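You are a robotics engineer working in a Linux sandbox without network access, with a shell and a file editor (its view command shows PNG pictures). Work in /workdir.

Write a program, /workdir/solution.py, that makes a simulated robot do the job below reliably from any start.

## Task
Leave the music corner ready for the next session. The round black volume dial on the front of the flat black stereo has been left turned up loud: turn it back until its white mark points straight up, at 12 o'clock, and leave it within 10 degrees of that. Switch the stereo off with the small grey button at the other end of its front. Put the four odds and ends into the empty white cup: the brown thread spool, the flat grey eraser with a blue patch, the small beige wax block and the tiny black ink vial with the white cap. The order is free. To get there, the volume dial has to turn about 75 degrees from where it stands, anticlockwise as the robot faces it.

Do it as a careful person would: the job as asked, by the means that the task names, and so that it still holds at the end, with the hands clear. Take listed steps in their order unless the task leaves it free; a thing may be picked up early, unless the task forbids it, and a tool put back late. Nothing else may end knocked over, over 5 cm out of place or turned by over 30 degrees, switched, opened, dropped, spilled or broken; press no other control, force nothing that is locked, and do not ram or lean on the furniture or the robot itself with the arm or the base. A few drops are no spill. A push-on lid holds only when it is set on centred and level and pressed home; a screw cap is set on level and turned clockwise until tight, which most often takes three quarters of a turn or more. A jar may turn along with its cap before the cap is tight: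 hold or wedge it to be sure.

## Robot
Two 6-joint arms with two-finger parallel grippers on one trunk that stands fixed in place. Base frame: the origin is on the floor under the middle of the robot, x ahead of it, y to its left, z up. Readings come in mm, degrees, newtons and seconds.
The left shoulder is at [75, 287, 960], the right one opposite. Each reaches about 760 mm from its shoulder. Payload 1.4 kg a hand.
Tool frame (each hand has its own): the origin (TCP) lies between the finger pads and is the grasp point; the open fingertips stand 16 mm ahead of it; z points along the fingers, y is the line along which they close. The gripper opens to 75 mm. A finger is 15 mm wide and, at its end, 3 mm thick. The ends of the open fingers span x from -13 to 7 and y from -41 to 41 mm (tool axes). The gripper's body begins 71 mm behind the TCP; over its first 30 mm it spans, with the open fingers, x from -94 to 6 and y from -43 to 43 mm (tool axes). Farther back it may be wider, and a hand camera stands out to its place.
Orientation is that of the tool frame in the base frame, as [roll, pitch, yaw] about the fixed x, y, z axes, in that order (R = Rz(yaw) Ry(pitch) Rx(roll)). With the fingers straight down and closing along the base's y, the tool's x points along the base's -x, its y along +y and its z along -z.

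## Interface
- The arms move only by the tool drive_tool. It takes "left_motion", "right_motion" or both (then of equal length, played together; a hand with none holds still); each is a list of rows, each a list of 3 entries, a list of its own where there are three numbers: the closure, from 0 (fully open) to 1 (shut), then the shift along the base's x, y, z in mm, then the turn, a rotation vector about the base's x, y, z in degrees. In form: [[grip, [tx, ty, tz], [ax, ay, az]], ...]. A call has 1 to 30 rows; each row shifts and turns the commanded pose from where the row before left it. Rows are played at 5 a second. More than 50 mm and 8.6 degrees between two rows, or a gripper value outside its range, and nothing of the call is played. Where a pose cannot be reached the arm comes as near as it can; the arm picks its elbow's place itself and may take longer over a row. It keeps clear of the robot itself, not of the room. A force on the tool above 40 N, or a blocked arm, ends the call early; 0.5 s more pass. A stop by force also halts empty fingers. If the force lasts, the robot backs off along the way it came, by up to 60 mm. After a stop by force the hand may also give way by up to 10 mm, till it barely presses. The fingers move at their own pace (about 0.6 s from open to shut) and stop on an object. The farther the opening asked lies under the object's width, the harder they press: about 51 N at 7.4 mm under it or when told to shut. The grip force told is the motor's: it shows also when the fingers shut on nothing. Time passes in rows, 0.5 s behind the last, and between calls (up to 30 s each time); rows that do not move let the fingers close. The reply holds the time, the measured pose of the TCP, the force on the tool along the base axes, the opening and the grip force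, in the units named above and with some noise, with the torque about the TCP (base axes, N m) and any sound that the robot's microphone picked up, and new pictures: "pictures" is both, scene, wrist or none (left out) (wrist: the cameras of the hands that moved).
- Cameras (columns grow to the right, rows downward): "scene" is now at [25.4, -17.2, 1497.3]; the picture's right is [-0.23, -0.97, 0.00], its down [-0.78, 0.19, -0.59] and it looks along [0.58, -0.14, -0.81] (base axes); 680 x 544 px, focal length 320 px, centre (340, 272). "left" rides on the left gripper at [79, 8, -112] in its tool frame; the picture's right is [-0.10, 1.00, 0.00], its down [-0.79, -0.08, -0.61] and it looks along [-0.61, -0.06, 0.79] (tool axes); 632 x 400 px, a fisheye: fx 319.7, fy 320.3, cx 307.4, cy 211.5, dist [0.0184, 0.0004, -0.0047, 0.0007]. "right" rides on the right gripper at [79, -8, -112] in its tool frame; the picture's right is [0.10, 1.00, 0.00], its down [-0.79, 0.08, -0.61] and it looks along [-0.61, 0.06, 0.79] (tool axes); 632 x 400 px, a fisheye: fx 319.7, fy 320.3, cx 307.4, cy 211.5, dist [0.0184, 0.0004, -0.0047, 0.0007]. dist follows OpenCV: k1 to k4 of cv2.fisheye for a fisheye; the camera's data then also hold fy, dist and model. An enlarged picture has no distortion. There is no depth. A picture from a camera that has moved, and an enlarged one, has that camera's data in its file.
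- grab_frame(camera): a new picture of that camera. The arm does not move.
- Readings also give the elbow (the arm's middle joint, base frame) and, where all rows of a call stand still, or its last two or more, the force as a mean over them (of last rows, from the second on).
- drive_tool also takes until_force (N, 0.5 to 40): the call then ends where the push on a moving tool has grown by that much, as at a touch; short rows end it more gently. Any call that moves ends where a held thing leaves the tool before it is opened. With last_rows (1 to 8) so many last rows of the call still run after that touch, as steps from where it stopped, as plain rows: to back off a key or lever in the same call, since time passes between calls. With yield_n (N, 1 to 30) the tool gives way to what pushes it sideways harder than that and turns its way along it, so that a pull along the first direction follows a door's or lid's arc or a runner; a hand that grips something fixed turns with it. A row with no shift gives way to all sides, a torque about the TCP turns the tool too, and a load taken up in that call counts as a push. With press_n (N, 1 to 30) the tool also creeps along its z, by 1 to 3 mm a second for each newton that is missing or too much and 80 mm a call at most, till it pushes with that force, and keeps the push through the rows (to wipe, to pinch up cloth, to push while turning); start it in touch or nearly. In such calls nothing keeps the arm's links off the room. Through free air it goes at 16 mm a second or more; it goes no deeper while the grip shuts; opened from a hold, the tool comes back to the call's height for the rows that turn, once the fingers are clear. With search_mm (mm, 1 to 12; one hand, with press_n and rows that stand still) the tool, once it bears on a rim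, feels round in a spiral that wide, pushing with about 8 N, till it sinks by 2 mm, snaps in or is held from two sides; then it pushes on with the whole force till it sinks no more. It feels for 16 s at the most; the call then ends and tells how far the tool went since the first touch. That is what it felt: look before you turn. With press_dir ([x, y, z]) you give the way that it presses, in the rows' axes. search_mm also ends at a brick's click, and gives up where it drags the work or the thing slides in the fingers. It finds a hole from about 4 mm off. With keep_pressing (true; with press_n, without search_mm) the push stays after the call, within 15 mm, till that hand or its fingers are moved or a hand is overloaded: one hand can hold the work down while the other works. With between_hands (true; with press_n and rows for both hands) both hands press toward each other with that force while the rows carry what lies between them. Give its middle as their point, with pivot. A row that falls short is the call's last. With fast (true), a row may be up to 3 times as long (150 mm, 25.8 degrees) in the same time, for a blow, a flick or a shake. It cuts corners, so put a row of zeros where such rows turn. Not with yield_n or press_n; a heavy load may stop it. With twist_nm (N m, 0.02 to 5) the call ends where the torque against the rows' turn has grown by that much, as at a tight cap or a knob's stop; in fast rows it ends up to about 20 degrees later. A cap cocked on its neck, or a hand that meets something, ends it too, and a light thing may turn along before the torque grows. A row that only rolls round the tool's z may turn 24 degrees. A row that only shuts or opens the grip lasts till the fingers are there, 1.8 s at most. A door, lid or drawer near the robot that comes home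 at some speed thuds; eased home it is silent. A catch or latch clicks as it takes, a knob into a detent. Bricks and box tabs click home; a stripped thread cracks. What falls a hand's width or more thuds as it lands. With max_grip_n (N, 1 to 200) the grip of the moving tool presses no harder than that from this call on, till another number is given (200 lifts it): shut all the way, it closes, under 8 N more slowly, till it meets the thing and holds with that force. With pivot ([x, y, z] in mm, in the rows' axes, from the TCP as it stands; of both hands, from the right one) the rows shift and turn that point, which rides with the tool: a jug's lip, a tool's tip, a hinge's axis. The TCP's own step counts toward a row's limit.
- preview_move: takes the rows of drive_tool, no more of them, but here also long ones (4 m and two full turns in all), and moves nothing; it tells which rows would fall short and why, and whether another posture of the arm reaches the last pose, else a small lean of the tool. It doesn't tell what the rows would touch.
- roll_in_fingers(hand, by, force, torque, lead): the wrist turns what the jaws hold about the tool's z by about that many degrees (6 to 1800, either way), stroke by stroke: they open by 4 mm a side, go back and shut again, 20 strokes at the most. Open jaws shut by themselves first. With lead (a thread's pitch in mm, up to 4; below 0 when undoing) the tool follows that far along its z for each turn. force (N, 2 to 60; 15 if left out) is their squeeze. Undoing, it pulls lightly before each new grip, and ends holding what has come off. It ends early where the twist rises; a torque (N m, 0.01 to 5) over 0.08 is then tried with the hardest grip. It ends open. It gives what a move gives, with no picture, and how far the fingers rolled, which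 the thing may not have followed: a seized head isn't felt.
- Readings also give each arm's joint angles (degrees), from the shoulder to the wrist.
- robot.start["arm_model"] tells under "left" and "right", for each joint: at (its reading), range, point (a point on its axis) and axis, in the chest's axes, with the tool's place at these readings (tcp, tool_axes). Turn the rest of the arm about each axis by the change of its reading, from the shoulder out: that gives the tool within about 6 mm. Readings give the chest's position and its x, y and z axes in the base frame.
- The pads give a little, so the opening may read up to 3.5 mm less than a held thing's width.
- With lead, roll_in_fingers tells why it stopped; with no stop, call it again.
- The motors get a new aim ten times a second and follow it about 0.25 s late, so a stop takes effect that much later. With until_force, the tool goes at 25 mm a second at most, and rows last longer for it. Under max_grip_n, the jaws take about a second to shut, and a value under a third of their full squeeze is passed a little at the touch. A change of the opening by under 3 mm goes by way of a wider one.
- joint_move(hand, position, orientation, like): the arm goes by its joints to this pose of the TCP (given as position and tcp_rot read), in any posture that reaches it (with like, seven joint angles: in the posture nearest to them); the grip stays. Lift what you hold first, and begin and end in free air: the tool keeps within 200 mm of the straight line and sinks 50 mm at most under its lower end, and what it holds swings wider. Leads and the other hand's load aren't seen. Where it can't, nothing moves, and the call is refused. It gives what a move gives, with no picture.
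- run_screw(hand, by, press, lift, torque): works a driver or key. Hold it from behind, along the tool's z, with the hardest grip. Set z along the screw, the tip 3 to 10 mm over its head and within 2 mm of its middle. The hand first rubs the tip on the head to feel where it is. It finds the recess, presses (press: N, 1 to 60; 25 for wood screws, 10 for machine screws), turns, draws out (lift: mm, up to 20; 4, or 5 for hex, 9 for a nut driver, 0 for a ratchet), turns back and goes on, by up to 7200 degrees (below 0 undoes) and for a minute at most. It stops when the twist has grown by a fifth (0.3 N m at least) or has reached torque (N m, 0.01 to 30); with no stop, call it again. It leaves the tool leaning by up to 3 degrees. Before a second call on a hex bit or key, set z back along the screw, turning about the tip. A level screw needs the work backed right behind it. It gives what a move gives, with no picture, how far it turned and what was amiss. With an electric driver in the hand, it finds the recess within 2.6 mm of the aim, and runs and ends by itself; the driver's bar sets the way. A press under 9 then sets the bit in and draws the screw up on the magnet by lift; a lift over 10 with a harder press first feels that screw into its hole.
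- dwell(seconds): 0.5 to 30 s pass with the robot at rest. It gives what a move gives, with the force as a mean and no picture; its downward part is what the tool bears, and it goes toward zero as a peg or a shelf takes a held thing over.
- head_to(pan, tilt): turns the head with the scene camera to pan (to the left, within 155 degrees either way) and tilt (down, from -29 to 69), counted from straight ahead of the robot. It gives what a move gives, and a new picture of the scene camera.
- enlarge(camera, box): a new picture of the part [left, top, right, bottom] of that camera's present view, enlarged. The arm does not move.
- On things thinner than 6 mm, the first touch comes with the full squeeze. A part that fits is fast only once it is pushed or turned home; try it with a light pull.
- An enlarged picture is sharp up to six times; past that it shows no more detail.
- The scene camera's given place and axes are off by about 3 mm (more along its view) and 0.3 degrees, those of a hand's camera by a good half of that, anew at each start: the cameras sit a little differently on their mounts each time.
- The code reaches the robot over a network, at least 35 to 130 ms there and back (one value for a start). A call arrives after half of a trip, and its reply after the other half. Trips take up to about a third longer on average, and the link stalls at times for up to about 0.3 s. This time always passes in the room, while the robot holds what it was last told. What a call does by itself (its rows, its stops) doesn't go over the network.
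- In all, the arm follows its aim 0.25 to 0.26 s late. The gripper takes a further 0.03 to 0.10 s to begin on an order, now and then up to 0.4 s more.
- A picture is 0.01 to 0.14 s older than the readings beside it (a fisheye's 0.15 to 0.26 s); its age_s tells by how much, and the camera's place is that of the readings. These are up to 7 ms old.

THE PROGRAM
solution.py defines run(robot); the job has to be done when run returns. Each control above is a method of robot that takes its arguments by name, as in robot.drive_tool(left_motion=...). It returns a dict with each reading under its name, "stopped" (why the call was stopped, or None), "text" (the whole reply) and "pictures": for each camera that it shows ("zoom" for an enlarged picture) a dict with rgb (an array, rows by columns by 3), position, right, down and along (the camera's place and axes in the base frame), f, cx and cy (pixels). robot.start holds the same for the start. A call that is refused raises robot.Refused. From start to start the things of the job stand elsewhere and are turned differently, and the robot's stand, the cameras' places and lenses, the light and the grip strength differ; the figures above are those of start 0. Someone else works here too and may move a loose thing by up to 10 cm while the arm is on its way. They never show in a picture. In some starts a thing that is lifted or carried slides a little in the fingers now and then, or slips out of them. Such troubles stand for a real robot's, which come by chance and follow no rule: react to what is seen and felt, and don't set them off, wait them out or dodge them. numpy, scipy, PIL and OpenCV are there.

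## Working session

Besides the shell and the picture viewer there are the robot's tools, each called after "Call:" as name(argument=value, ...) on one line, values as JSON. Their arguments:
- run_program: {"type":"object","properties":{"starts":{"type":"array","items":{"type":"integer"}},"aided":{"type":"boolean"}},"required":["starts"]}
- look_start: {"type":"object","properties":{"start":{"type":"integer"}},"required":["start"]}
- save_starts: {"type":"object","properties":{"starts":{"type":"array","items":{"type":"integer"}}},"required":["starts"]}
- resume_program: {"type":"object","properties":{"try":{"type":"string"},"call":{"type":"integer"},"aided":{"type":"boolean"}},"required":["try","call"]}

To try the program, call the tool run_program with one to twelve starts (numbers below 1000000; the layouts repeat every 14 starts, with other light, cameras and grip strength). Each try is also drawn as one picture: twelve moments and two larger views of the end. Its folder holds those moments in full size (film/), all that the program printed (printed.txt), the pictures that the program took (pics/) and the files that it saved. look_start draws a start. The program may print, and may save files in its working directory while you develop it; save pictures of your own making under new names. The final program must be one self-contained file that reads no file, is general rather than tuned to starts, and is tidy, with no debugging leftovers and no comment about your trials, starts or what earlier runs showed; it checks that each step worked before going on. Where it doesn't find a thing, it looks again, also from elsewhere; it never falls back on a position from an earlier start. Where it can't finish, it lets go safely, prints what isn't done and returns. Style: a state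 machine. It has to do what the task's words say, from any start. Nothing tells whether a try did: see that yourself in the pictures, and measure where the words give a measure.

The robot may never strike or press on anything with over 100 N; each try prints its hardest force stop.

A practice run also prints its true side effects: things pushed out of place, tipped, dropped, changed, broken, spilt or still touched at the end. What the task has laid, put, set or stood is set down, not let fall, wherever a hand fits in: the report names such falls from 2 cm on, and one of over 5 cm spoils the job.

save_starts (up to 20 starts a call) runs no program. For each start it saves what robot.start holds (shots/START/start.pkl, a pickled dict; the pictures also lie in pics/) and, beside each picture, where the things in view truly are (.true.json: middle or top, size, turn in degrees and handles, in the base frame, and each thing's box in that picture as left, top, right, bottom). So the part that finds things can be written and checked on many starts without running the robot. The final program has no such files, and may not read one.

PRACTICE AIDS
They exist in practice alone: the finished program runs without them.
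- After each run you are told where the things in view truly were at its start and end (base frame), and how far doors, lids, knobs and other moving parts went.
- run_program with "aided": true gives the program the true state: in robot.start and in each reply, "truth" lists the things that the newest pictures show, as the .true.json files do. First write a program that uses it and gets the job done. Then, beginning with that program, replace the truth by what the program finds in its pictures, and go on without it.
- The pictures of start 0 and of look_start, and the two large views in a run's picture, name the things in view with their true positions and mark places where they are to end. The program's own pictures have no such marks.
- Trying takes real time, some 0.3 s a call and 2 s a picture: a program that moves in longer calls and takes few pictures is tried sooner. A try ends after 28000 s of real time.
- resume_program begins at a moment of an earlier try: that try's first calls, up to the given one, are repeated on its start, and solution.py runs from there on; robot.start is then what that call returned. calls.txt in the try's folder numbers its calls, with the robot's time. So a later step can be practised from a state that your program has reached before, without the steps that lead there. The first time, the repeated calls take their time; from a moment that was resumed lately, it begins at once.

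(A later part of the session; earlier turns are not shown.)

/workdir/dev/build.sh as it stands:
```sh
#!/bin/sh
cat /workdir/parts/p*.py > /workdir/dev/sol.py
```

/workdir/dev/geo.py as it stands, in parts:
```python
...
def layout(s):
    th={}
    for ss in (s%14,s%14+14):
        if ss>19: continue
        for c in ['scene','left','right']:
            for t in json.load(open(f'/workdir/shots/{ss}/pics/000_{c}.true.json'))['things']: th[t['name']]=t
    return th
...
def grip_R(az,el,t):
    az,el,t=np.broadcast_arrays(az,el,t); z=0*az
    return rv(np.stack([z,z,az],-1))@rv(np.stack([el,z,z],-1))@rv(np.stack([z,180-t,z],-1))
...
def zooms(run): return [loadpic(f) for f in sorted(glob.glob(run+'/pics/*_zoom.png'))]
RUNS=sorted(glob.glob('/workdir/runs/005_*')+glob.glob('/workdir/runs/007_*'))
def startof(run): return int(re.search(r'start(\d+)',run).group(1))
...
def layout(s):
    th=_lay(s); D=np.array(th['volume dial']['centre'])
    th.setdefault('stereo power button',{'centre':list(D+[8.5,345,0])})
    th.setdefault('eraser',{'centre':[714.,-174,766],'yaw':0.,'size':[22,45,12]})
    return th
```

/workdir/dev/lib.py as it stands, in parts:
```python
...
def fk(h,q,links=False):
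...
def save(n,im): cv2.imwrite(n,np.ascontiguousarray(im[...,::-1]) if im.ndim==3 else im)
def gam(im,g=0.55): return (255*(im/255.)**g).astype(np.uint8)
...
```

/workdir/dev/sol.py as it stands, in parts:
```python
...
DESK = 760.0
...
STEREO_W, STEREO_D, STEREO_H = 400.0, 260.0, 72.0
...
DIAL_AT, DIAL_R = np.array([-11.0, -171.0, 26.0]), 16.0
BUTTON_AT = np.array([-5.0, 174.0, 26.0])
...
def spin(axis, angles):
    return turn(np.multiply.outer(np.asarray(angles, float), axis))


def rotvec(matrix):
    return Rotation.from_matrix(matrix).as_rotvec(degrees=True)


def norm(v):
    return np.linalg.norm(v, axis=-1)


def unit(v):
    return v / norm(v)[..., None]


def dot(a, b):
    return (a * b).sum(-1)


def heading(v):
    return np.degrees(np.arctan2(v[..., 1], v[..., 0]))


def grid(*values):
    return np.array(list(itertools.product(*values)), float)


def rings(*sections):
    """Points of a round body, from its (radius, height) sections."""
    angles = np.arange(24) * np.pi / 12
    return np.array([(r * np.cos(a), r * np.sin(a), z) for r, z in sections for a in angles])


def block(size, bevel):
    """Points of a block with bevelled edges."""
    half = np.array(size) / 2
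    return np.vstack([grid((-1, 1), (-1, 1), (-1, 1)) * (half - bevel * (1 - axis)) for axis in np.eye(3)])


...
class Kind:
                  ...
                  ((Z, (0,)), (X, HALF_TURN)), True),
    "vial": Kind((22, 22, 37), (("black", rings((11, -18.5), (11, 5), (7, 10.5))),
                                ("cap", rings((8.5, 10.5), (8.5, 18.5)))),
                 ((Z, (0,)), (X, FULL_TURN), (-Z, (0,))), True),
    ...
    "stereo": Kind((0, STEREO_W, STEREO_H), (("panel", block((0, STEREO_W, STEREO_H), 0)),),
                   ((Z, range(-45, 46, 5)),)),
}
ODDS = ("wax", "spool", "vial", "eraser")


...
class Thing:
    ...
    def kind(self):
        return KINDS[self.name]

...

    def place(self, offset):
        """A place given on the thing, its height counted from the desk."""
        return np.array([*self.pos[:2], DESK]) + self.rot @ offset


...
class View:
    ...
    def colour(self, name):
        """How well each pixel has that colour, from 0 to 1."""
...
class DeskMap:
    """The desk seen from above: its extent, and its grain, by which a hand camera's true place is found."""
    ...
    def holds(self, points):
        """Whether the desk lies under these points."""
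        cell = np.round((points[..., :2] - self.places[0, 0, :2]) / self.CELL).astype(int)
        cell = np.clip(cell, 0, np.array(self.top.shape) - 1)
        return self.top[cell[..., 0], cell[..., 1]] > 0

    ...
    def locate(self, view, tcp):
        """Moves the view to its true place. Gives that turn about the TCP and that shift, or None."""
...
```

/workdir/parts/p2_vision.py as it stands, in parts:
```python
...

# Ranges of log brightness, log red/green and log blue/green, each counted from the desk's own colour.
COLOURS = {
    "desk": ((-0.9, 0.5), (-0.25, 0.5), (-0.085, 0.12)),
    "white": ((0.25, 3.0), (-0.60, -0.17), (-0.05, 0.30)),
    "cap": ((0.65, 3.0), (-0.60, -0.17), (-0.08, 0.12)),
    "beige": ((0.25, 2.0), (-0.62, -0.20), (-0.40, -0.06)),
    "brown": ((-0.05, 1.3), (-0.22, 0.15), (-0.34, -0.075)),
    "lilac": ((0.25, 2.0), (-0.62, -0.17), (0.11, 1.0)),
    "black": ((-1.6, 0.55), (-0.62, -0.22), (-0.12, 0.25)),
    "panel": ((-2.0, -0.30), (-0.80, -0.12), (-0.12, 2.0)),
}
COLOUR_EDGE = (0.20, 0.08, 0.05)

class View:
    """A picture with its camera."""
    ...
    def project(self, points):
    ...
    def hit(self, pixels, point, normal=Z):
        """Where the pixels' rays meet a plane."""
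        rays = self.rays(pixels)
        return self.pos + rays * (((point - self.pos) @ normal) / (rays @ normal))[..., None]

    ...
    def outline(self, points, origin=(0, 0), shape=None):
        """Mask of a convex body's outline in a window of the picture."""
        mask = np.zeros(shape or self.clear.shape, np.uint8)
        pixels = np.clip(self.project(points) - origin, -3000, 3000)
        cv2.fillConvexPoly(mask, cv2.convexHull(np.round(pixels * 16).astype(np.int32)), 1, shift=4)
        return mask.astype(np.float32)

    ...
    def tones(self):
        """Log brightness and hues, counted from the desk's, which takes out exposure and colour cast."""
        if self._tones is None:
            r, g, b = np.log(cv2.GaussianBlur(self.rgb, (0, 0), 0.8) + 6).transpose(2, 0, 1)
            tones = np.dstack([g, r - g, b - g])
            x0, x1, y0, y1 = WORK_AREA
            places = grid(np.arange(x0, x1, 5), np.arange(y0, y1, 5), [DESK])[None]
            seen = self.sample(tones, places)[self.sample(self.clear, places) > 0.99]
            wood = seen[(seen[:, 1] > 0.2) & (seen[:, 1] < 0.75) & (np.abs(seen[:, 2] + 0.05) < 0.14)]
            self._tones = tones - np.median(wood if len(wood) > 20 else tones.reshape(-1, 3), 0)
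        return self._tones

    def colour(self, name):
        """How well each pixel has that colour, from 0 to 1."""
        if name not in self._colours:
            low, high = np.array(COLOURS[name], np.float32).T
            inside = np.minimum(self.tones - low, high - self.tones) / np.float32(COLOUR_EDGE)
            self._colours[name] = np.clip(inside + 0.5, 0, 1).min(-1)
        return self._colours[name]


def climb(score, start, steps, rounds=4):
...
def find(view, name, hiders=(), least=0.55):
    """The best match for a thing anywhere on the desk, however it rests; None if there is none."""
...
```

View /workdir/dev/o.png

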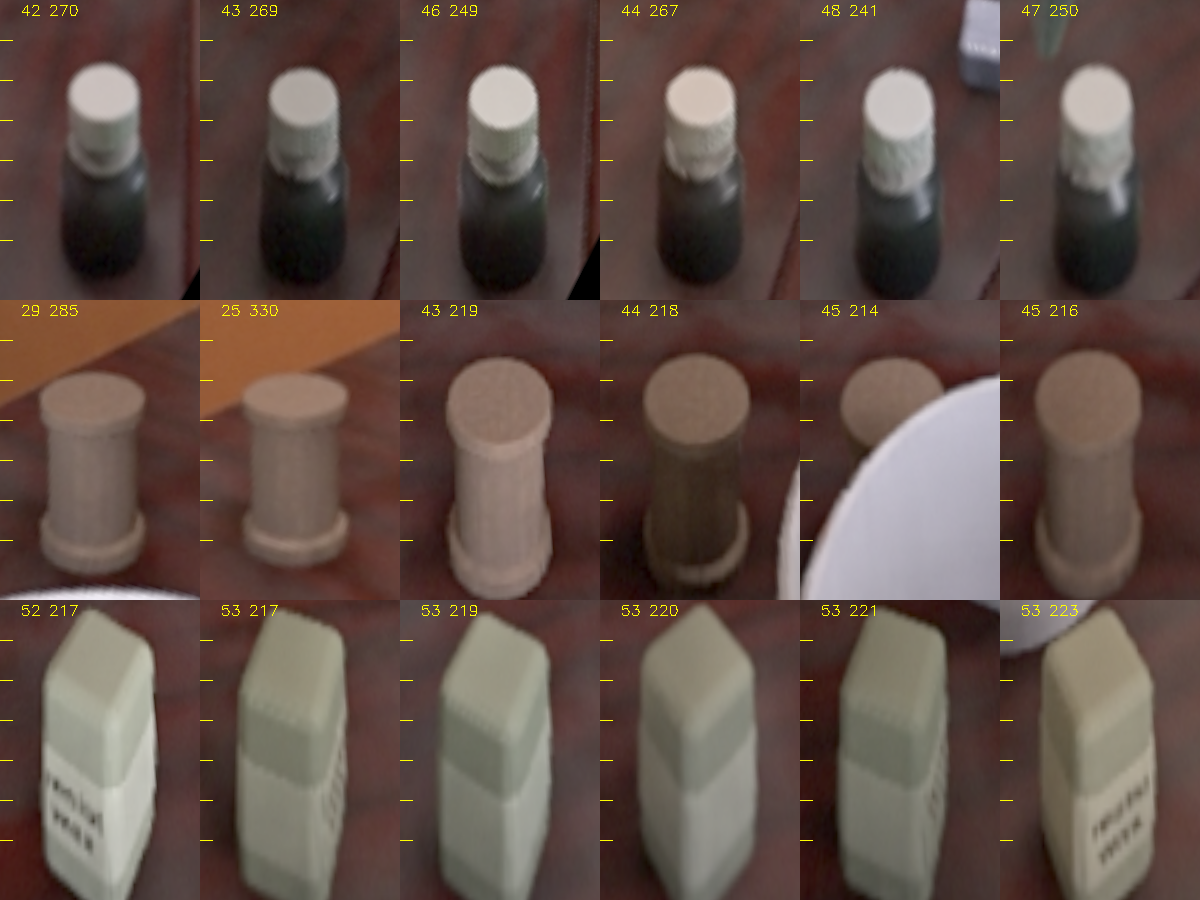

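```bash
cd /workdir; python - <<'E'
import re
s=open('parts/p1_base.py').read()
s=s.replace('''    "vial": Kind((22, 22, 37), (("black", rings((11, -18.5), (11, 5), (7, 10.5))),
                                ("cap", rings((8.5, 10.5), (8.5, 18.5)))),''','''    "vial": Kind((22, 22, 37), (("black", rings((10.5, -18.5), (10.5, 1), (8, 6))),
                                ("cap", rings((8.7, 6), (8.7, 18.5)))),''')
s=s.replace('''                   ((Z, range(-45, 46, 5)),)),
}''','''                   ((Z, range(-45, 46, 5)),)),
    "dial": Kind((10, 32, 32), (("", rings((6, -6), (12, -4), (DIAL_R, 0), (12, 4), (6, 6))[:, ::-1]),), ()),
    "button": Kind((6, 22, 15), (("", block((6, 22, 15), 1.5)),), ()),
}''')
open('parts/p1_base.py','w').write(s)
s=open('parts/p2_vision.py').read()
a=s.index('COLOURS = {'); b=s.index('COLOUR_EDGE')
s=s[:a]+'''COLOURS = {
    "desk": ((-0.9, 0.5), (-0.22, 0.6), (-0.07, 0.10)),
    "white": ((0.15, 3.0), (-0.60, -0.13), (-0.045, 0.24)),
    "cap": ((0.75, 3.0), (-0.60, -0.22), (-0.10, 0.09)),
    "beige": ((0.15, 2.2), (-0.62, -0.21), (-0.36, -0.035)),
    "brown": ((-0.7, 1.4), (-0.24, 0.13), (-0.40, -0.065)),
    "lilac": ((0.0, 2.2), (-0.62, -0.20), (0.125, 1.0)),
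    "black": ((-1.9, 0.6), (-0.70, -0.17), (-0.14, 0.20)),
    "panel": ((-2.5, -0.65), (-0.80, 0.05), (-0.12, 2.0)),
}
'''+s[b:]
s+='''
def find_control(view, guess, reach=18.0):
    """The dial or the button near a guess, found by its outline against the stereo's dark front."""
    scale = view.focal[0] / norm(guess.pos - view.pos)
    mask = cv2.GaussianBlur(view.outline(guess.points), (0, 0), 0.7)
    edge = mask - cv2.GaussianBlur(mask, (0, 0), 1.5 * scale)
    middle, size, reach = view.project(guess.pos), int(46 * scale), int(reach * scale)
    red = cv2.getRectSubPix(view.tones[..., 0] + view.tones[..., 1], (size + 2 * reach,) * 2, tuple(middle))
    light = np.clip(red - np.percentile(red, 15), 0.2, 1.0).astype(np.float32)
    match = cv2.matchTemplate(light, cv2.getRectSubPix(edge, (size, size), tuple(middle)), cv2.TM_CCORR)
    match = cv2.resize(match, None, fx=5, fy=5, interpolation=cv2.INTER_CUBIC) / (0.8 * edge[edge > 0].sum())
    _, score, _, peak = cv2.minMaxLoc(match)
    return Thing(guess.name, view.hit(middle + (np.array(peak) - 2) / 5 - reach, guess.pos), guess.rot, score)

'''
open('parts/p2_vision.py','w').write(s)
E
dev/build.sh; cd dev; cat > v1.py <<'E'
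import geo, numpy as np, time, cv2
from sol import *
np.set_printoptions(precision=1,suppress=True,linewidth=200)
NM={'cup':'mixing cup','wax':'wax block','spool':'thread spool','vial':'ink vial','eraser':'eraser'}
for run in geo.RUNS:
    th=geo.layout(geo.startof(run)); Zs=geo.zooms(run); v=View(Zs[1]); t0=time.time()
    cup=find(v,'cup'); F={'cup':cup}
    for n in ODDS: F[n]=find(v,n,[cup] if cup else [])
    st=find(View(Zs[0]),'stereo',least=0.4)
    E={n:(t.pos-th[NM[n]]['centre'])[:2] for n,t in F.items() if t}
    m=np.median(list(E.values()),0); line=f'{geo.startof(run)} {time.time()-t0:.1f}s '
    for n,t in F.items():
        if not t: line+=f'| {n} NONE '; continue
        f=find(v,n,[x for x in F.values() if x],least=0.3)
        line+=f'|{n[:2]} {t.score:.2f}({f.score if f else 0:.2f}) {norm(E[n]-m):.1f}'+('' if t.upright else 'LYING')
        if n in('wax','eraser'): line+=' %.0f'%((heading(t.rot[:,0])-th[NM[n]]['yaw']+45)%90-45)
    if st:
        line+=f'|st {st.score:.2f} {(st.pos-th["volume dial"]["centre"]-[8,171,0])[:2]-m} {heading(st.rot[:,0]):.1f}'
        d=find_control(View(Zs[2]),Thing('dial',st.place(DIAL_AT),st.rot)); line+=f'|d {d.score:.2f} {(d.pos-th["volume dial"]["centre"])[:2]-m}'
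        if len(Zs)>3: b=find_control(View(Zs[3]),Thing('button',st.place(BUTTON_AT),st.rot)); line+=f'|b {b.score:.2f} {(b.pos-d.pos)[:2]}'
    print(line)
E
python v1.py
```

```text
0 1.3s |cu 0.73(0.32) 0.0|wa 0.79(0.00) 0.5 6|sp 0.82(0.00) 0.9|vi 0.78(0.44) 1.0|er 0.89(0.00) 0.9 -4|st 0.59 [0.3 2.9] 0.2|d 0.53 [-2.5  0.1]|b 0.54 [  7.5 342.5]
10 1.5s |cu 0.81(0.72) 1.2|wa 0.95(0.00) 2.1 2|sp 0.90(0.00) 3.1|vi 0.79(0.57) 1.8|er 0.89(0.00) 1.2 -1|st 0.62 [1.2 3.7] 0.0|d 0.52 [-0.5  1.6]|b 0.61 [  6.7 347.9]
15 1.2s |cu 0.70(0.56) 315.4|wa 0.93(0.00) 1.6 -2|sp 0.88(0.00) 0.8|vi 0.68(0.45) 3.0|er 0.91(0.43) 0.0 0|st 0.61 [0.6 2.9] -0.1|d 0.52 [-0.9  0.4]|b 0.60 [  7.6 347.5]
30 0.8s |cu 0.68(0.36) 0.0|wa 0.89(0.00) 0.8 2|sp 0.91(0.00) 1.9|vi 0.72(0.53) 1.4|er 0.78(0.00) 0.5 -3|st 0.62 [1.6 2.3] -0.2|d 0.52 [-1.2  0.9]|b 0.58 [  8.4 346.3]
31 0.9s |cu 0.74(0.67) 0.9|wa 0.87(0.00) 0.0 2|sp 0.89(0.36) 1.1|vi 0.63(0.00) 1.4|er 0.74(0.00) 1.0 -1|st 0.67 [0.2 3.3] 0.0|d 0.57 [-2.6  1.1]
32 0.9s |cu 0.75(0.33) 0.5|wa 0.90(0.00) 0.0 -3|sp 0.83(0.00) 0.8|vi 0.78(0.56) 0.9|er 0.82(0.00) 4.9 1|st 0.50 [-0.3 -2.7] 0.0|d 0.52 [-3.4  0.6]|b 0.58 [ 10. 344.]
33 1.2s |cu 0.70(0.00) 0.1|wa 0.86(0.00) 0.3 1|sp 0.89(0.00) 1.7|vi 0.60(0.49) 1.0|er 0.86(0.00) 0.2 3|st 0.63 [0.1 1.3] 0.0|d 0.53 [-2.6  1.1]|b 0.58 [  8.2 344.5]
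34 1.0s |cu 0.73(0.70) 0.4|wa 0.92(0.00) 0.4 -3|sp 0.82(0.54) 1.7|vi 0.67(0.58) 1.2|er 0.89(0.00) 0.4 -2|st 0.62 [ 0.  -0.7] -0.2|d 0.52 [-1.7  0.2]|b 0.56 [  8.  344.6]
35 1.0s |cu 0.77(0.00) 1.3|wa 0.90(0.00) 2.7 -5|sp 0.89(0.00) 3.3|vi 0.68(0.42) 2.3|er 0.87(0.00) 3.7 2|st 0.64 [4.  2.6] 0.0|d 0.48 [ 1.4 -0. ]
36 0.8s |cu 0.84(0.74) 0.9|wa 0.89(0.00) 0.9 4|sp 0.88(0.00) 3.0|vi 0.73(0.37) 1.4|er 0.89(0.00) 0.2 2|st 0.64 [3.4 4.7] -0.5|d 0.53 [0.4 1.9]|b 0.58 [  8.6 348.2]
37 1.1s |cu 0.68(0.33) 0.6|wa 0.84(0.00) 0.9 -19|sp 0.88(0.00) 1.3|vi 0.68(0.53) 0.7|er 0.81(0.00) 0.7 2|st 0.61 [-0.2  0.3] 0.1|d 0.49 [-2.4  1.6]|b 0.56 [  6.5 344.1]
39 0.7s |cu 0.63(0.00) 1.7|wa 0.92(0.00) 1.3 -2|sp 0.88(0.00) 1.4|vi 0.62(0.41) 1.1|er 0.78(0.00) 1.2 2|st 0.62 [2.1 2.5] 0.2|d 0.51 [0.3 1. ]
40 0.9s |cu 0.75(0.00) 0.1|wa 0.85(0.00) 2.3 0|sp 0.87(0.34) 1.7|vi 0.65(0.44) 0.7|er 0.84(0.00) 0.5 0|st 0.63 [1.1 2.9] 0.0|d 0.50 [-1.4  1.1]|b 0.55 [  6.6 345.3]
41 1.0s |cu 0.61(0.38) 0.6|wa 0.89(0.42) 0.8 0|sp 0.91(0.42) 0.0|vi 0.66(0.56) 1.2|er 0.81(0.00) 1.6 -3|st 0.62 [-1.  -2.7] -0.2|d 0.53 [-4.4  1.3]
52 1.0s |cu 0.75(0.65) 2.2|wa 0.93(0.45) 0.4 0|sp 0.90(0.47) 1.2|vi 0.74(0.58) 0.7|er 0.85(0.00) 0.1 -3|st 0.62 [ 0.6 -0.9] -0.1|d 0.53 [-1.4  0.6]
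```

```bash
cd /workdir/dev; cat > v3.py <<'E'
import geo, numpy as np, time, cv2
from sol import *
cols=[]
def draw(v,t,cs,s):
    if t is None: return np.zeros((180,360,3),np.uint8)
    im=geo.gam(v.rgb,0.7); m=(np.dstack([v.colour(c) for c in cs])*255).astype(np.uint8)
    u=tuple(v.project(t.pos)); out=[]
    for a in (im,m):
        a=cv2.resize(cv2.getRectSubPix(a,(s,s),u),(180,180))
        for _,pts in t.kind.parts:
            h=cv2.convexHull(((v.project(t.pos+pts@t.rot.T)-u)*180/s+90).astype(np.int32)); cv2.polylines(a,[h],True,(255,255,0),1)
        out.append(a)
    return np.hstack(out)
for i in (2,3,11,9):
    run=geo.RUNS[i]; v=View(geo.zooms(run)[1])
    cup=find(v,'cup'); c2=find(v,'cup',[cup],least=0.2); F=[cup]+[find(v,n,[cup]) for n in ODDS]
    cols.append(np.vstack([draw(v,cup,('white','cap','lilac'),200),draw(v,c2,('white','cap','lilac'),200),draw(v,F[3],('black','cap','brown'),70),draw(v,find(v,'vial',[f for f in F if f],least=0.2),('black','cap','brown'),70)]))
geo.save('o.png',np.hstack(cols))
E
python v3.py
```

```text
(no output)
```

View /workdir/dev/o.png

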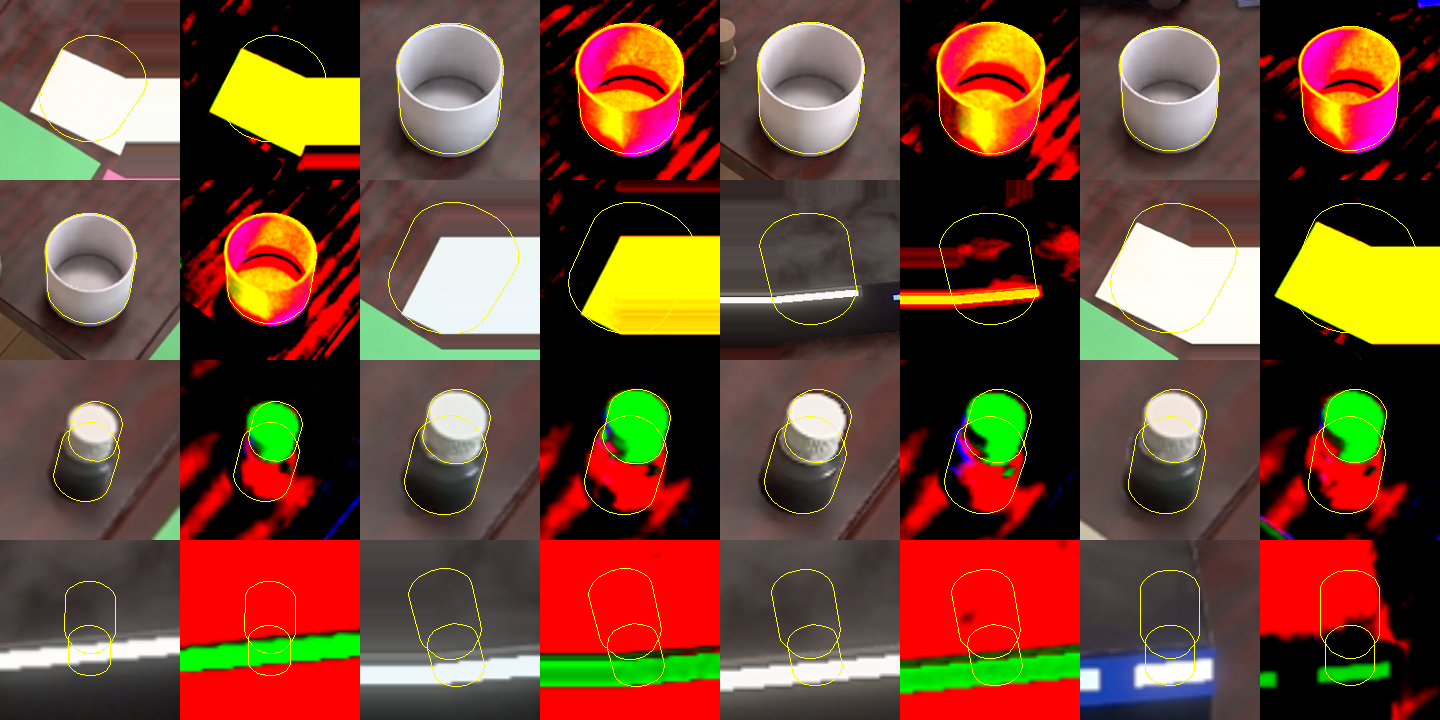

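```bash
cd /workdir; python - <<'E'
s=open('parts/p2_vision.py').read()
a=s.index('# Ranges of log'); b=s.index('COLOUR_EDGE')
s=s[:a]+'''# Ranges of log red, log red/green and log blue/green, each counted from the desk's own colour.
COLOURS = {
    "desk": ((-0.5, 0.36), (-0.26, 0.70), (-0.07, 0.10)),
    "white": ((0.0, 3.0), (-0.60, -0.12), (-0.06, 0.24)),
    "cap": ((0.45, 3.0), (-0.60, -0.18), (-0.14, 0.09)),
    "beige": ((-0.15, 1.9), (-0.62, -0.21), (-0.36, -0.035)),
    "brown": ((-0.7, 1.3), (-0.24, 0.13), (-0.40, -0.055)),
    "lilac": ((-0.35, 1.9), (-0.62, -0.20), (0.125, 1.0)),
    "black": ((-2.3, 0.3), (-0.70, -0.08), (-0.14, 0.20)),
    "panel": ((-3.0, -0.85), (-0.80, 0.05), (-0.12, 2.0)),
}
'''+s[b:]
s=s.replace('tones = np.dstack([g, r - g, b - g])','tones = np.dstack([r, r - g, b - g])')
s=s.replace('''            self._colours[name] = np.clip(inside + 0.5, 0, 1).min(-1)
''','''            self._colours[name] = np.clip(inside + 0.5, 0, 1).min(-1)
            if name != "desk":
                self._colours[name] *= 1 - self.colour("desk")
''')
s=s.replace("view.tones[..., 0] + view.tones[..., 1], (size","view.tones[..., 0].copy(), (size")
open('parts/p2_vision.py','w').write(s)
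s=open('dev/v1.py').read()
s=s.replace("    cup=find(v,'cup'); F={'cup':cup}\n    for n in ODDS: F[n]=find(v,n,[cup] if cup else [])\n    st=find(View(Zs[0]),'stereo',least=0.4)\n","    st=find(View(Zs[0]),'stereo',least=0.4); cup=find(v,'cup',[st]); F={'cup':cup}\n    for n in ODDS: F[n]=find(v,n,[cup,st] if cup else [])\n")
s=s.replace("[x for x in F.values() if x],least","[x for x in F.values() if x]+[st],least")
open('dev/v1.py','w').write(s)
E
dev/build.sh; cd dev; python v1.py
```

```text
0 1.4s |cu 0.79(0.00) 0.0|wa 0.79(0.00) 0.9 5|sp 0.84(0.00) 0.8|vi 0.83(0.00) 0.8|er 0.89(0.00) 0.9 -4|st 0.62 [ 2.4 -5.4] 1.0|d 0.52 [-2.3  0.2]|b 0.56 [  7.3 342.5]
10 0.8s |cu 0.87(0.74) 0.2|wa 0.95(0.00) 2.3 2|sp 0.90(0.00) 3.1|vi 0.81(0.00) 1.8|er 0.89(0.00) 1.2 -1|st 0.68 [1.6 1.9] 0.1|d 0.50 [-0.7  1.5]|b 0.61 [  6.7 347.8]
15 0.7s |cu 0.86(0.72) 0.9|wa 0.93(0.00) 1.1 -2|sp 0.89(0.00) 1.8|vi 0.77(0.00) 1.8|er 0.92(0.00) 0.8 2|st 0.65 [ 2.5 -0. ] 0.0|d 0.51 [-0.4  0.9]|b 0.60 [  7.6 347.4]
30 0.9s |cu 0.88(0.38) 0.1|wa 0.90(0.00) 0.6 -2|sp 0.91(0.00) 2.4|vi 0.80(0.00) 0.6|er 0.82(0.00) 0.2 -3|st 0.67 [2.5 1.5] 0.0|d 0.53 [-0.5  0.4]|b 0.58 [  8.5 346.3]
31 1.0s |cu 0.89(0.69) 2.1|wa 0.87(0.00) 0.8 7|sp 0.91(0.36) 1.5|vi 0.72(0.00) 0.1|er 0.76(0.00) 0.1 -4|st 0.70 [-0.1  3.4] 0.1|d 0.57 [-2.7  1.6]
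32 0.8s |cu 0.86(0.36) 0.8|wa 0.91(0.00) 1.1 -2|sp 0.88(0.00) 1.2|vi 0.85(0.00) 0.0|er 0.94(0.00) 0.1 0|st 0.57 [ 1.6 -3. ] 0.0|d 0.52 [-2.9 -0. ]|b 0.59 [  9.9 344.1]
33 0.9s |cu 0.89(0.00) 0.0|wa 0.86(0.00) 0.6 5|sp 0.88(0.00) 1.4|vi 0.70(0.49) 0.2|er 0.87(0.00) 1.2 0|st 0.68 [0.4 1. ] 0.1|d 0.53 [-3.  1.]|b 0.56 [  8.1 344.3]
34 0.9s |cu 0.90(0.73) 0.3|wa 0.92(0.00) 0.6 -3|sp 0.84(0.54) 2.0|vi 0.77(0.00) 0.8|er 0.89(0.00) 0.3 -3|st 0.65 [ 1.4 -1.6] 0.0|d 0.52 [-1.5  0. ]|b 0.57 [  8.  344.5]
35 0.8s |cu 0.86(0.00) 0.5|wa 0.89(0.00) 1.9 -5|sp 0.88(0.00) 3.6|vi 0.75(0.32) 2.0|er 0.87(0.00) 2.1 0|st 0.68 [4.9 3.3] 0.0|d 0.47 [1.5 0.3]
36 0.7s |cu 0.88(0.75) 0.5|wa 0.89(0.00) 1.0 3|sp 0.88(0.00) 2.7|vi 0.76(0.00) 1.2|er 0.90(0.00) 0.5 2|st 0.68 [3.7 1.8] 0.0|d 0.53 [0.3 1.6]|b 0.58 [  8.7 348.2]
37 1.3s |cu 0.82(0.34) 0.6|wa 0.85(0.00) 0.0 -15|sp 0.89(0.00) 1.1|vi 0.73(0.00) 0.0|er 0.82(0.00) 0.4 3|st 0.64 [ 1.  -2.1] 0.0|d 0.51 [-1.9  1.3]|b 0.56 [  6.7 344.4]
39 0.8s |cu 0.86(0.00) 1.0|wa 0.92(0.00) 0.8 -1|sp 0.90(0.00) 0.9|vi 0.74(0.35) 0.6|er 0.79(0.00) 0.8 -2|st 0.65 [3.3 2.7] 0.1|d 0.51 [0.7 0.3]
40 1.3s |cu 0.82(0.00) 0.0|wa 0.84(0.00) 0.4 3|sp 0.86(0.00) 0.5|vi 0.73(0.00) 1.1|er 0.84(0.00) 4.2 -0|st 0.68 [1.8 2.5] 0.0|d 0.49 [-0.8 -0.5]|b 0.56 [  6.8 345.5]
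41 1.0s |cu 0.85(0.40) 0.5|wa 0.88(0.00) 2.4 2|sp 0.92(0.42) 0.6|vi 0.76(0.00) 0.3|er 0.81(0.00) 0.8 -3|st 0.66 [-0.3  2.4] -0.2|d 0.51 [-3.5  0.8]
52 1.0s |cu 0.84(0.70) 0.8|wa 0.93(0.45) 0.8 -0|sp 0.91(0.46) 1.1|vi 0.82(0.37) 0.2|er 0.85(0.00) 0.5 -2|st 0.66 [1.1 1.5] 0.0|d 0.53 [-1.6  0.6]
```

```bash
cd /workdir; cat > parts/p4_arm.py <<'E'

# ---------------------------------------------------------------- the arms

MIRROR = {"right": 1, "left": -1}
SHOULDER = {side: np.array([60.0, -300.0 * sign, 960.0]) for side, sign in MIRROR.items()}
LINKS = np.array([(20, 0, 0), (0, 0, 264), (-60, 0, 245), (0, 0, 73.9), (0, 0, 0), (44, 0, 166.4)])
JOINT_LOW, JOINT_HIGH = np.array([(-148, -88, 2, -88, 2, -118), (173, 118, 175, 88, 178, 118)])
FULL_OPENING, TIP = 75.0, 16.0  # the fingertips stand TIP ahead of the TCP


def facing(azimuth, tilt, roll=0.0, bank=0.0):
    """Tool axes: the fingers lean by tilt from straight down toward the azimuth, and bank to the left."""
    return spin(Z, azimuth) @ spin(X, bank) @ spin(Y, 180 - np.asarray(tilt)) @ spin(Z, roll)


def joints(side, pos, rot):
    """Joint angles for tool poses, and how far these lie within reach (degrees or mm, whichever is less)."""
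    wrist = pos - rot @ LINKS[5] - SHOULDER[side]
    out = unit(wrist * (1, 1, 0))
    across, along = np.cross(Z, out), rot[..., 2]
    link = unit(along - across * dot(along, across)[..., None])
    span = wrist - LINKS[3, 2] * link - LINKS[0, 0] * out
    upper, fore = norm(LINKS[1:3])
    bend = np.arccos(np.clip((dot(span, span) - upper ** 2 - fore ** 2) / (2 * upper * fore), -1, 1))
    lift = np.degrees(np.arctan2(dot(span, out), span[..., 2])
                      - np.arctan2(fore * np.sin(bend), upper + fore * np.cos(bend)))
    elbow = np.degrees(bend + np.arctan2(-LINKS[2, 0], LINKS[2, 2]))
    pitch = np.degrees(np.arctan2(dot(link, out), link[..., 2])) % 360 - lift - elbow
    swing = np.degrees(np.arcsin(np.clip(dot(along, across), -1, 1)))
    hinge = np.cross(across, link)
    roll = np.degrees(np.arctan2(dot(rot[..., 0], np.cross(along, hinge)), dot(rot[..., 0], hinge)))
    sign = MIRROR[side]
    angles = np.stack([sign * heading(out), lift, elbow, pitch, 90 - sign * swing, sign * roll], -1)
    margin = np.minimum(angles - JOINT_LOW, JOINT_HIGH - angles).min(-1)
    return angles, np.minimum(margin, upper + fore - norm(span))


def tool_pose(side, angles):
    sign = MIRROR[side]
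    pos, rot = SHOULDER[side], np.eye(3)
    for axis, angle, link in zip((sign * Z, Y, Y, Y, sign * X, sign * Z), angles - (0, 0, 0, 0, 90, 0), LINKS):
        rot = rot @ spin(axis, angle)
        pos = pos + rot @ link
    return pos, rot


def finger_points(opening, sign):
    """Points on one finger, a wedge that grows toward the hand; in the tool frame."""
    points = []
    for z in (16, 10, 3, -5, -13, -21, -30, -40, -50, -60, -71):
        back = np.interp(-z, (-16, 0, 20, 40, 50, 60, 71), (-2, -14, -30, -48, -61, -86, -94))
        points.append(grid(np.linspace(back, 6, int(6 - back) // 14 + 2),
                           sign * (opening / 2 + np.array([0, 3 + 0.31 * (TIP - z)])), [z]))
    return np.vstack(points)


def body_points(opening):
    half = max(48, opening / 2 + 32)
    return grid(np.linspace(-94, 6, 7), np.linspace(-half, half, 7), (-72, -95))


def hand_points(side, opening):
    """Points on the fingers, the gripper's body, its motor and its camera; in the tool frame."""
    motor = rings((29, -115), (29, -140), (36, -170), (36, -200))[::2] - 44 * X
    camera = block((30, 32, 30), 6) + (86, -8 * MIRROR[side], -121)
    stalk = grid(np.arange(0, 70, 14), [0], [-118])
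    return np.vstack([finger_points(opening, 1), finger_points(opening, -1), body_points(opening), motor, camera, stalk])


def carried(points, pos, rot):
    """Points of the tool frame in the base frame, for one pose or many."""
    return pos[..., None, :] + points @ np.swapaxes(rot, -1, -2)


class Arm:
    """One arm. Poses are true ones: the readings put right by what the hand's camera last showed."""

    def __init__(self, robot, side):
        self.robot, self.side = robot, side
        self.bend, self.offset, self.closure = np.eye(3), np.zeros(3), 0.0
        self._note(robot.start)
        self.aim = self.read

    def _note(self, reply):
        self.reply = reply
        self.read = (np.array(reply[self.side + "_position"], float),
                     Rotation.from_euler("xyz", reply[self.side + "_tcp_rot"], degrees=True).as_matrix())
        self.opening = reply[self.side + "_opening"]

    @property
    def pos(self):
        return self.read[0] + self.offset

    @property
    def rot(self):
        return self.read[1] @ self.bend

    def as_read(self, pos, rot):
        return pos - self.offset, rot @ self.bend.T

    def reach(self, pos, rot):
        return joints(self.side, *self.as_read(pos, rot))[1]

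    def _drive(self, aims, pace=40.0, rest=0, **options):
        """Leads the command through these poses. False if the move was stopped."""
        rows = []
        for pos, rot in aims:
            shift, by = pos - self.aim[0], rotvec(rot @ self.aim[1].T)
            count = int(max(norm(shift) / pace, norm(by) / 7)) + 1
            rows += [[self.closure, (shift / count).tolist(), (by / count).tolist()]] * count
            self.aim = pos, rot
        rows += [[self.closure, [0, 0, 0], [0, 0, 0]]] * rest
        for first in range(0, len(rows), 30):
            self._note(self.robot.drive_tool(**{self.side + "_motion": rows[first:first + 30]}, **options))
            if self.reply["stopped"] or "out of reach" in self.reply["text"]:
                self.aim = self.read
                return False
        return True

    def go(self, pos, rot, pace=25.0, **options):
        """Along a straight line."""
        return self._drive([self.as_read(pos, rot)], pace, **options)

    def nudge(self, shift, pace=10.0, **options):
        return self._drive([(self.aim[0] + shift, self.aim[1])], pace, **options)

    def travel(self, pos, rot):
        """Through free air, with all joints turning evenly."""
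        goal = self.as_read(pos, rot)
        start, end = joints(self.side, *self.aim)[0], joints(self.side, *goal)[0]
        count = int(np.abs(end - start).max() / 6) + 1
        way = [tool_pose(self.side, start + (end - start) * step / count) for step in range(1, count)]
        return self._drive(way + [goal])

    def settle(self, pos, within, tries=6):
        """Works against the joints' friction till the TCP is this near, along x, y and z."""
        for _ in range(tries):
            miss = pos - self.pos
            if (np.abs(miss) < within).all():
                return True
            if not self.nudge(np.clip(0.8 * miss, -8, 8)):
                return False
        return bool((np.abs(pos - self.pos) < within).all())

    def open_to(self, opening, **options):
        self.closure = float(np.clip(1 - opening / FULL_OPENING, 0, 1))
        return self._drive([self.aim], rest=1, **options)

    def look(self, desk):
        """The hand camera's view, and whether the desk's grain told where the hand truly is."""
        self._note(self.robot.dwell(seconds=0.5))
        view = View(self.robot.grab_frame(camera=self.side)["pictures"][self.side])
        for part in (finger_points(self.opening, 1), finger_points(self.opening, -1), body_points(self.opening)):
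            view.clear *= 1 - cv2.dilate(view.outline(carried(part, *self.read)), np.ones((7, 7), np.uint8))
        error = desk.locate(view, self.read[0])
        if error is not None:
            self.bend, self.offset = self.read[1].T @ error[0] @ self.read[1], error[1]
        else:
            by = self.rot @ self.read[1].T
            view.pos, view.rot = self.pos + by @ (view.pos - self.read[0]), by @ view.rot
        return view, error is not None

E
python - <<'E'
s=open('/workdir/parts/p1_base.py').read()
s=s.replace('''    def place(self, offset):''','''    def distance(self, points):
        """From points to the thing's surface; below 0 inside it."""
        local, half = np.abs((points - self.pos) @ self.rot), np.array(self.kind.size) / 2
        out = np.stack([norm(local[..., :2]), local[..., 2]], -1) - half[1:] if self.kind.round else local - half
        return norm(np.maximum(out, 0)) + np.minimum(out.max(-1), 0)

    def place(self, offset):''')
s=s.replace('''    "dial": Kind(''','''    "case": Kind((STEREO_D, STEREO_W, STEREO_H), (("", block((STEREO_D, STEREO_W, STEREO_H), 0)),), ()),
    "dial": Kind(''')
open('/workdir/parts/p1_base.py','w').write(s)
E
cat > dev/harness.py <<'E'
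# dev only: records calls
import sys, pickle, time
import numpy as np
np.set_printoptions(precision=1,suppress=True,linewidth=220)
class Rec:
    def __init__(s,robot):
        s._r=robot; s.start=robot.start; s.Refused=robot.Refused; s.n=0; s.calls=[]; s.truth={}; s.f=open('log.txt','w')
        s._t(robot.start)
    def _t(s,r):
        for t in r.get('truth') or []: s.truth[t['name']]=t
    def log(s,*a): print(*a,file=s.f,flush=True)
    def __getattr__(s,name):
        def call(**k):
            r=getattr(s._r,name)(**k); s.n+=1; s._t(r)
            q={a:b for a,b in r.items() if a!='pictures'}; s.calls.append((name,k,q))
            extra=[l for l in r.get('text','').split('\n') if ':' not in l[:45] or 'sound' in l or 'heard' in l or 'reach' in l]
            for h in ('left','right'):
                if h+'_motion' in k:
                    rows=k[h+'_motion']
                    s.log(f"  #{s.n} {h[0]} n{len(rows)} g{rows[-1][0]:.2f} d{np.sum([x[1] for x in rows],0)} -> {np.array(r[h+'_position'])} w{r[h+'_opening']} G{r[h+'_grasp_force']} F{np.array(r[h+'_ft_force'])}",r['stopped'] or '',*extra)
            return r
        return call
    def close(s): pickle.dump(s.calls,open('calls.pkl','wb')); s.f.close()
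E
cat > dev/e_dial.py <<'E'
import sys; sys.path.insert(0,'/workdir/dev')
from sol import *
from harness import Rec
def zoom(robot,scene,P,f):
    k=f/scene.focal[0]; half=np.array([340,272])/k
    u=np.clip(scene.project(P),half,np.array([680,544])-half)
    return View(robot.enlarge(camera='scene',box=[int(round(a)) for a in (*(u-half),*(u+half))])['pictures']['zoom'])
def run(robot):
    robot=Rec(robot); log=robot.log
    A,L=Arm(robot,'right'),Arm(robot,'left')
    PR=(np.array([240,-360,970.]),facing(-15,5)); PL=(np.array([240,340,970.]),facing(15,5))
    A.go(*PR,pace=40); L.go(*PL,pace=40)
    scene=View(robot.head_to(pan=-7,tilt=52)['pictures']['scene'])
    z2=zoom(robot,scene,[580,-70,760],700); z3=zoom(robot,scene,[570,-150,760],1150)
    desk=DeskMap([z2,z3]); st=find(z2,'stereo',least=0.4); cup=find(z3,'cup',[st])
    obs=[cup]+[t for t in (find(z3,n,[cup,st]) for n in ODDS) if t]
    case=Thing('case',st.place([130,0,36]),st.rot)
    dial=find_control(zoom(robot,scene,st.place(DIAL_AT),1900),Thing('dial',st.place(DIAL_AT),st.rot))
    btn=find_control(zoom(robot,scene,st.place(BUTTON_AT),1900),Thing('button',st.place(BUTTON_AT),st.rot))
    log('dial',dial.pos,'btn',btn.pos,'true',robot.truth['volume dial']['centre'])
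    # stroke pose
    G=grid(range(-20,41,5),range(35,71,3),(-90,90)); R=facing(G[:,0],G[:,1],G[:,2])
    c=np.stack([np.full(len(G),1.),np.sign(G[:,2])*-4.2,np.full(len(G),12.)],-1)
    top=dial.pos+[0,0,DIAL_R]
    P=top-np.einsum('nij,nj->ni',R,c); H=hand_points('right',0); far=H[:,2]<-10
    gap=np.min([np.min([t.distance(carried(H[far],P+d,R)).min(-1) for t in obs+[case]],0) for d in ([0,12,-4],[0,-12,-4])],0)
    reach=np.min([A.reach(P+d,R) for d in ([0,12,-20],[0,0,80])],0)
    cost=-np.minimum(gap,18)-np.minimum(reach,14)+0.08*abs(G[:,0])+0.1*abs(G[:,1]-60)
    i=cost.argmin(); log('plan',G[i],gap[i],reach[i],(R[i]@c[i])); R,P=R[i],P[i]
    A.open_to(0); A.travel(P+[-20,0,95],R); log('located',A.look(desk)[1],rotvec(A.bend),A.offset)
    A.go(P+[0,-10,25],R); v,ok=A.look(desk); log('located',ok,rotvec(A.bend),A.offset,'now',robot.truth['volume dial']['now'])
    A.go(P+[0,-10,10],R); A.settle(P+[0,-10,10],[1.5,1.5,4]); log('miss',A.pos-P,rotvec(A.rot@R.T))
    A.nudge(np.array([0,0,-35.]),pictures='wrist'); log('pressed',A.pos-P,robot.truth['volume dial']['now'])
    for i in range(6):
        A.nudge(np.array([0,4,0.]),pictures='wrist'); log('stroke',A.pos-P,robot.truth['volume dial']['now'])
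    A.nudge(np.array([0,0,60.]),pictures='wrist'); log('lifted',A.pos-P,robot.truth['volume dial']['now'])
    A.go(P+[-20,0,95],R); A.travel(*PR); zoom(robot,scene,dial.pos,1900)
    # button
    G=grid(range(-30,31,5),range(50,86,3),(-90,-45,0,45,90)); R=facing(G[:,0],G[:,1],G[:,2])
    face=btn.pos-[3,0,0]; P=face-R@np.array([2,0,16.]); H=hand_points('left',0); far=H[:,2]<-10
    W=carried(H[far],P+[6,0,-4],R); gap=np.minimum(np.min([t.distance(W).min(-1) for t in obs+[case]],0),np.where(desk.holds(W),W[...,2]-DESK,99).min(-1))
    reach=np.min([L.reach(P+d,R) for d in ([10,0,0],[-30,0,80])],0)
    cost=-np.minimum(gap,10)-np.minimum(reach,14)+0.08*abs(G[:,0])+0.2*abs(G[:,1]-85)
    i=cost.argmin(); log('plan',G[i],gap[i],reach[i]); R,P=R[i],P[i]
    L.open_to(0); L.travel(P+[-40,0,110],R); log('located',L.look(desk)[1],rotvec(L.bend),L.offset)
    L.go(P+[-20,0,20],R); log('located',L.look(desk)[1],rotvec(L.bend),L.offset)
    L.go(P+[-10,0,0],R); L.settle(P+[-10,0,0],[3,2,2.5]); log('miss',L.pos-P)
    for i in range(7):
        L.nudge(np.array([3.,0,0]),pictures='wrist'); log('push',L.pos-P,robot.truth['stereo power button']['now'])
    L.nudge(np.array([-30.,0,0]),pictures='wrist'); log('back',L.pos-P,robot.truth['stereo power button'])
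    L.go(P+[-40,0,110],R); L.travel(*PL); zoom(robot,scene,[580,-70,760],700)
    robot.close()
E
dev/build.sh; cp dev/e_dial.py solution.py; cd dev; python -c "
from sol import *
import geo
for side in MIRROR:
    q=np.array([20,30,80,20,70,50.]); p,R=tool_pose(side,q); print(joints(side,p,R), np.abs(p-geo.fk(side,q)[0]).max())
print(facing(0,50,90).round(2), np.abs(facing(20,30)-geo.grip_R(20,0,30)).max())"
```

```text
(array([20., 30., 80., 20., 70., 50.]), np.float64(68.0)) 0.0
(array([20., 30., 80., 20., 70., 50.]), np.float64(68.0)) 0.0
[[-0.    0.64  0.77]
 [ 1.    0.    0.  ]
 [-0.    0.77 -0.64]] 0.0
```

Call:
run_program(starts=[1,4], aided=true)

```text
start 1: the program ran to its end; ended at 68 s after 47 calls; force stops 0; side effects: none; picture: runs/008_start1/film.png
truly, at the start (base frame, mm): thread spool middle [530.0, 7.0, 778.0], turned -45.0 degrees; mixing cup middle [419.0, -93.0, 796.0], turned -135.0 degrees; eraser middle [640.0, -203.0, 766.0], turned 166.0 degrees; wax block middle [445.0, 4.0, 783.0], turned -66.0 degrees; ink vial middle [474.0, -233.0, 777.0], turned -45.0 degrees; volume dial middle [670.0, -118.0, 786.0], turned to 75.0 degrees (shut -120.0, open 120.0); stereo power button middle [679.0, 227.0, 786.0], slid to -0.0 (shut 0.0, open 4.0); craft foam sheet middle [354.0, -269.0, 761.0]; vial cap middle [474.0, -233.0, 793.0], turned -45.0 degrees; craft foam sheet middle [233.0, -389.0, 761.0]
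truly, at the end (base frame, mm): thread spool middle [530.0, 7.0, 778.0], turned -45.0 degrees; mixing cup middle [419.0, -93.0, 796.0], turned -135.0 degrees; eraser middle [640.0, -203.0, 766.0], turned 166.0 degrees; wax block middle [445.0, 4.0, 783.0], turned -66.0 degrees; ink vial middle [474.0, -233.0, 777.0], turned -45.0 degrees; volume dial middle [670.0, -118.0, 786.0], turned to 58.8 degrees (shut -120.0, open 120.0); stereo power button middle [680.0, 227.0, 786.0], slid to -0.0 (shut 0.0, open 4.0); craft foam sheet middle [233.0, -389.0, 761.0]; craft foam sheet middle [354.0, -269.0, 761.0]; ink pad middle [368.0, -495.0, 767.0], turned -45.0 degrees; rubber stamp middle [318.0, -552.0, 799.0], turned -35.0 degrees; blank pulpboard coaster middle [449.0, -421.0, 761.0], turned -40.0 degrees; vial cap middle [474.0, -233.0, 793.0], turned -45.0 degrees; baren middle [4.0, -527.0, 790.0], turned -45.0 degrees; paper sheet middle [196.0, -660.0, 760.0]; paint bottle middle [535.0, -593.0, 1091.0], turned -26.0 degrees
truly, parts that move: volume dial turns from -120 (shut) to 120 (open) degrees: 75 at the start, 58.8 to 75.7 on the way, 58.8 at the end; stereo power button slides from 0 (shut) to 4 (open) mm: -0 at the start, -0 to 4 on the way, -0 at the end; left hutch drawer slides from 0 (shut) to 130 (open) mm: 0 at the start, 0 to 0 on the way, 0 at the end

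start 4: the program ran to its end; ended at 63 s after 46 calls; force stops 0; side effects: none; picture: runs/008_start4/film.png
truly, at the start (base frame, mm): thread spool middle [530.0, 7.0, 778.0], turned -45.0 degrees; mixing cup middle [532.0, -134.0, 796.0], turned -44.0 degrees; eraser middle [605.0, -192.0, 766.0], turned -127.0 degrees; wax block middle [424.0, -76.0, 783.0], turned -87.0 degrees; ink vial middle [474.0, -233.0, 777.0], turned -45.0 degrees; volume dial middle [670.0, -118.0, 786.0], turned to 75.0 degrees (shut -120.0, open 120.0); craft foam sheet middle [354.0, -269.0, 761.0]; vial cap middle [474.0, -233.0, 793.0], turned -45.0 degrees; craft foam sheet middle [233.0, -389.0, 761.0]; blank pulpboard coaster middle [449.0, -421.0, 761.0], turned -40.0 degrees; ink pad middle [368.0, -495.0, 767.0], turned -45.0 degrees
truly, at the end (base frame, mm): thread spool middle [530.0, 7.0, 778.0], turned -45.0 degrees; mixing cup middle [532.0, -134.0, 796.0], turned -44.0 degrees; eraser middle [605.0, -192.0, 766.0], turned -127.0 degrees; wax block middle [424.0, -76.0, 783.0], turned -87.0 degrees; ink vial middle [474.0, -233.0, 777.0], turned -45.0 degrees; volume dial middle [670.0, -118.0, 786.0], turned to 68.8 degrees (shut -120.0, open 120.0); stereo power button middle [679.0, 227.0, 786.0], slid to -0.0 (shut 0.0, open 4.0); craft foam sheet middle [233.0, -389.0, 761.0]; craft foam sheet middle [354.0, -269.0, 761.0]; ink pad middle [368.0, -495.0, 767.0], turned -45.0 degrees; rubber stamp middle [318.0, -551.0, 799.0], turned -35.0 degrees; blank pulpboard coaster middle [449.0, -421.0, 761.0], turned -40.0 degrees; vial cap middle [474.0, -233.0, 793.0], turned -45.0 degrees; baren middle [4.0, -527.0, 790.0], turned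 -45.0 degrees; paper sheet middle [196.0, -660.0, 760.0]; paint bottle middle [535.0, -592.0, 1091.0], turned -26.0 degrees
truly, parts that move: volume dial turns from -120 (shut) to 120 (open) degrees: 75 at the start, 68.8 to 82 on the way, 68.8 at the end; stereo power button slides from 0 (shut) to 4 (open) mm: -0 at the start, -0 to 4 on the way, -0 at the end; left hutch drawer slides from 0 (shut) to 130 (open) mm: 0 at the start, 0 to 0 on the way, 0 at the end
```

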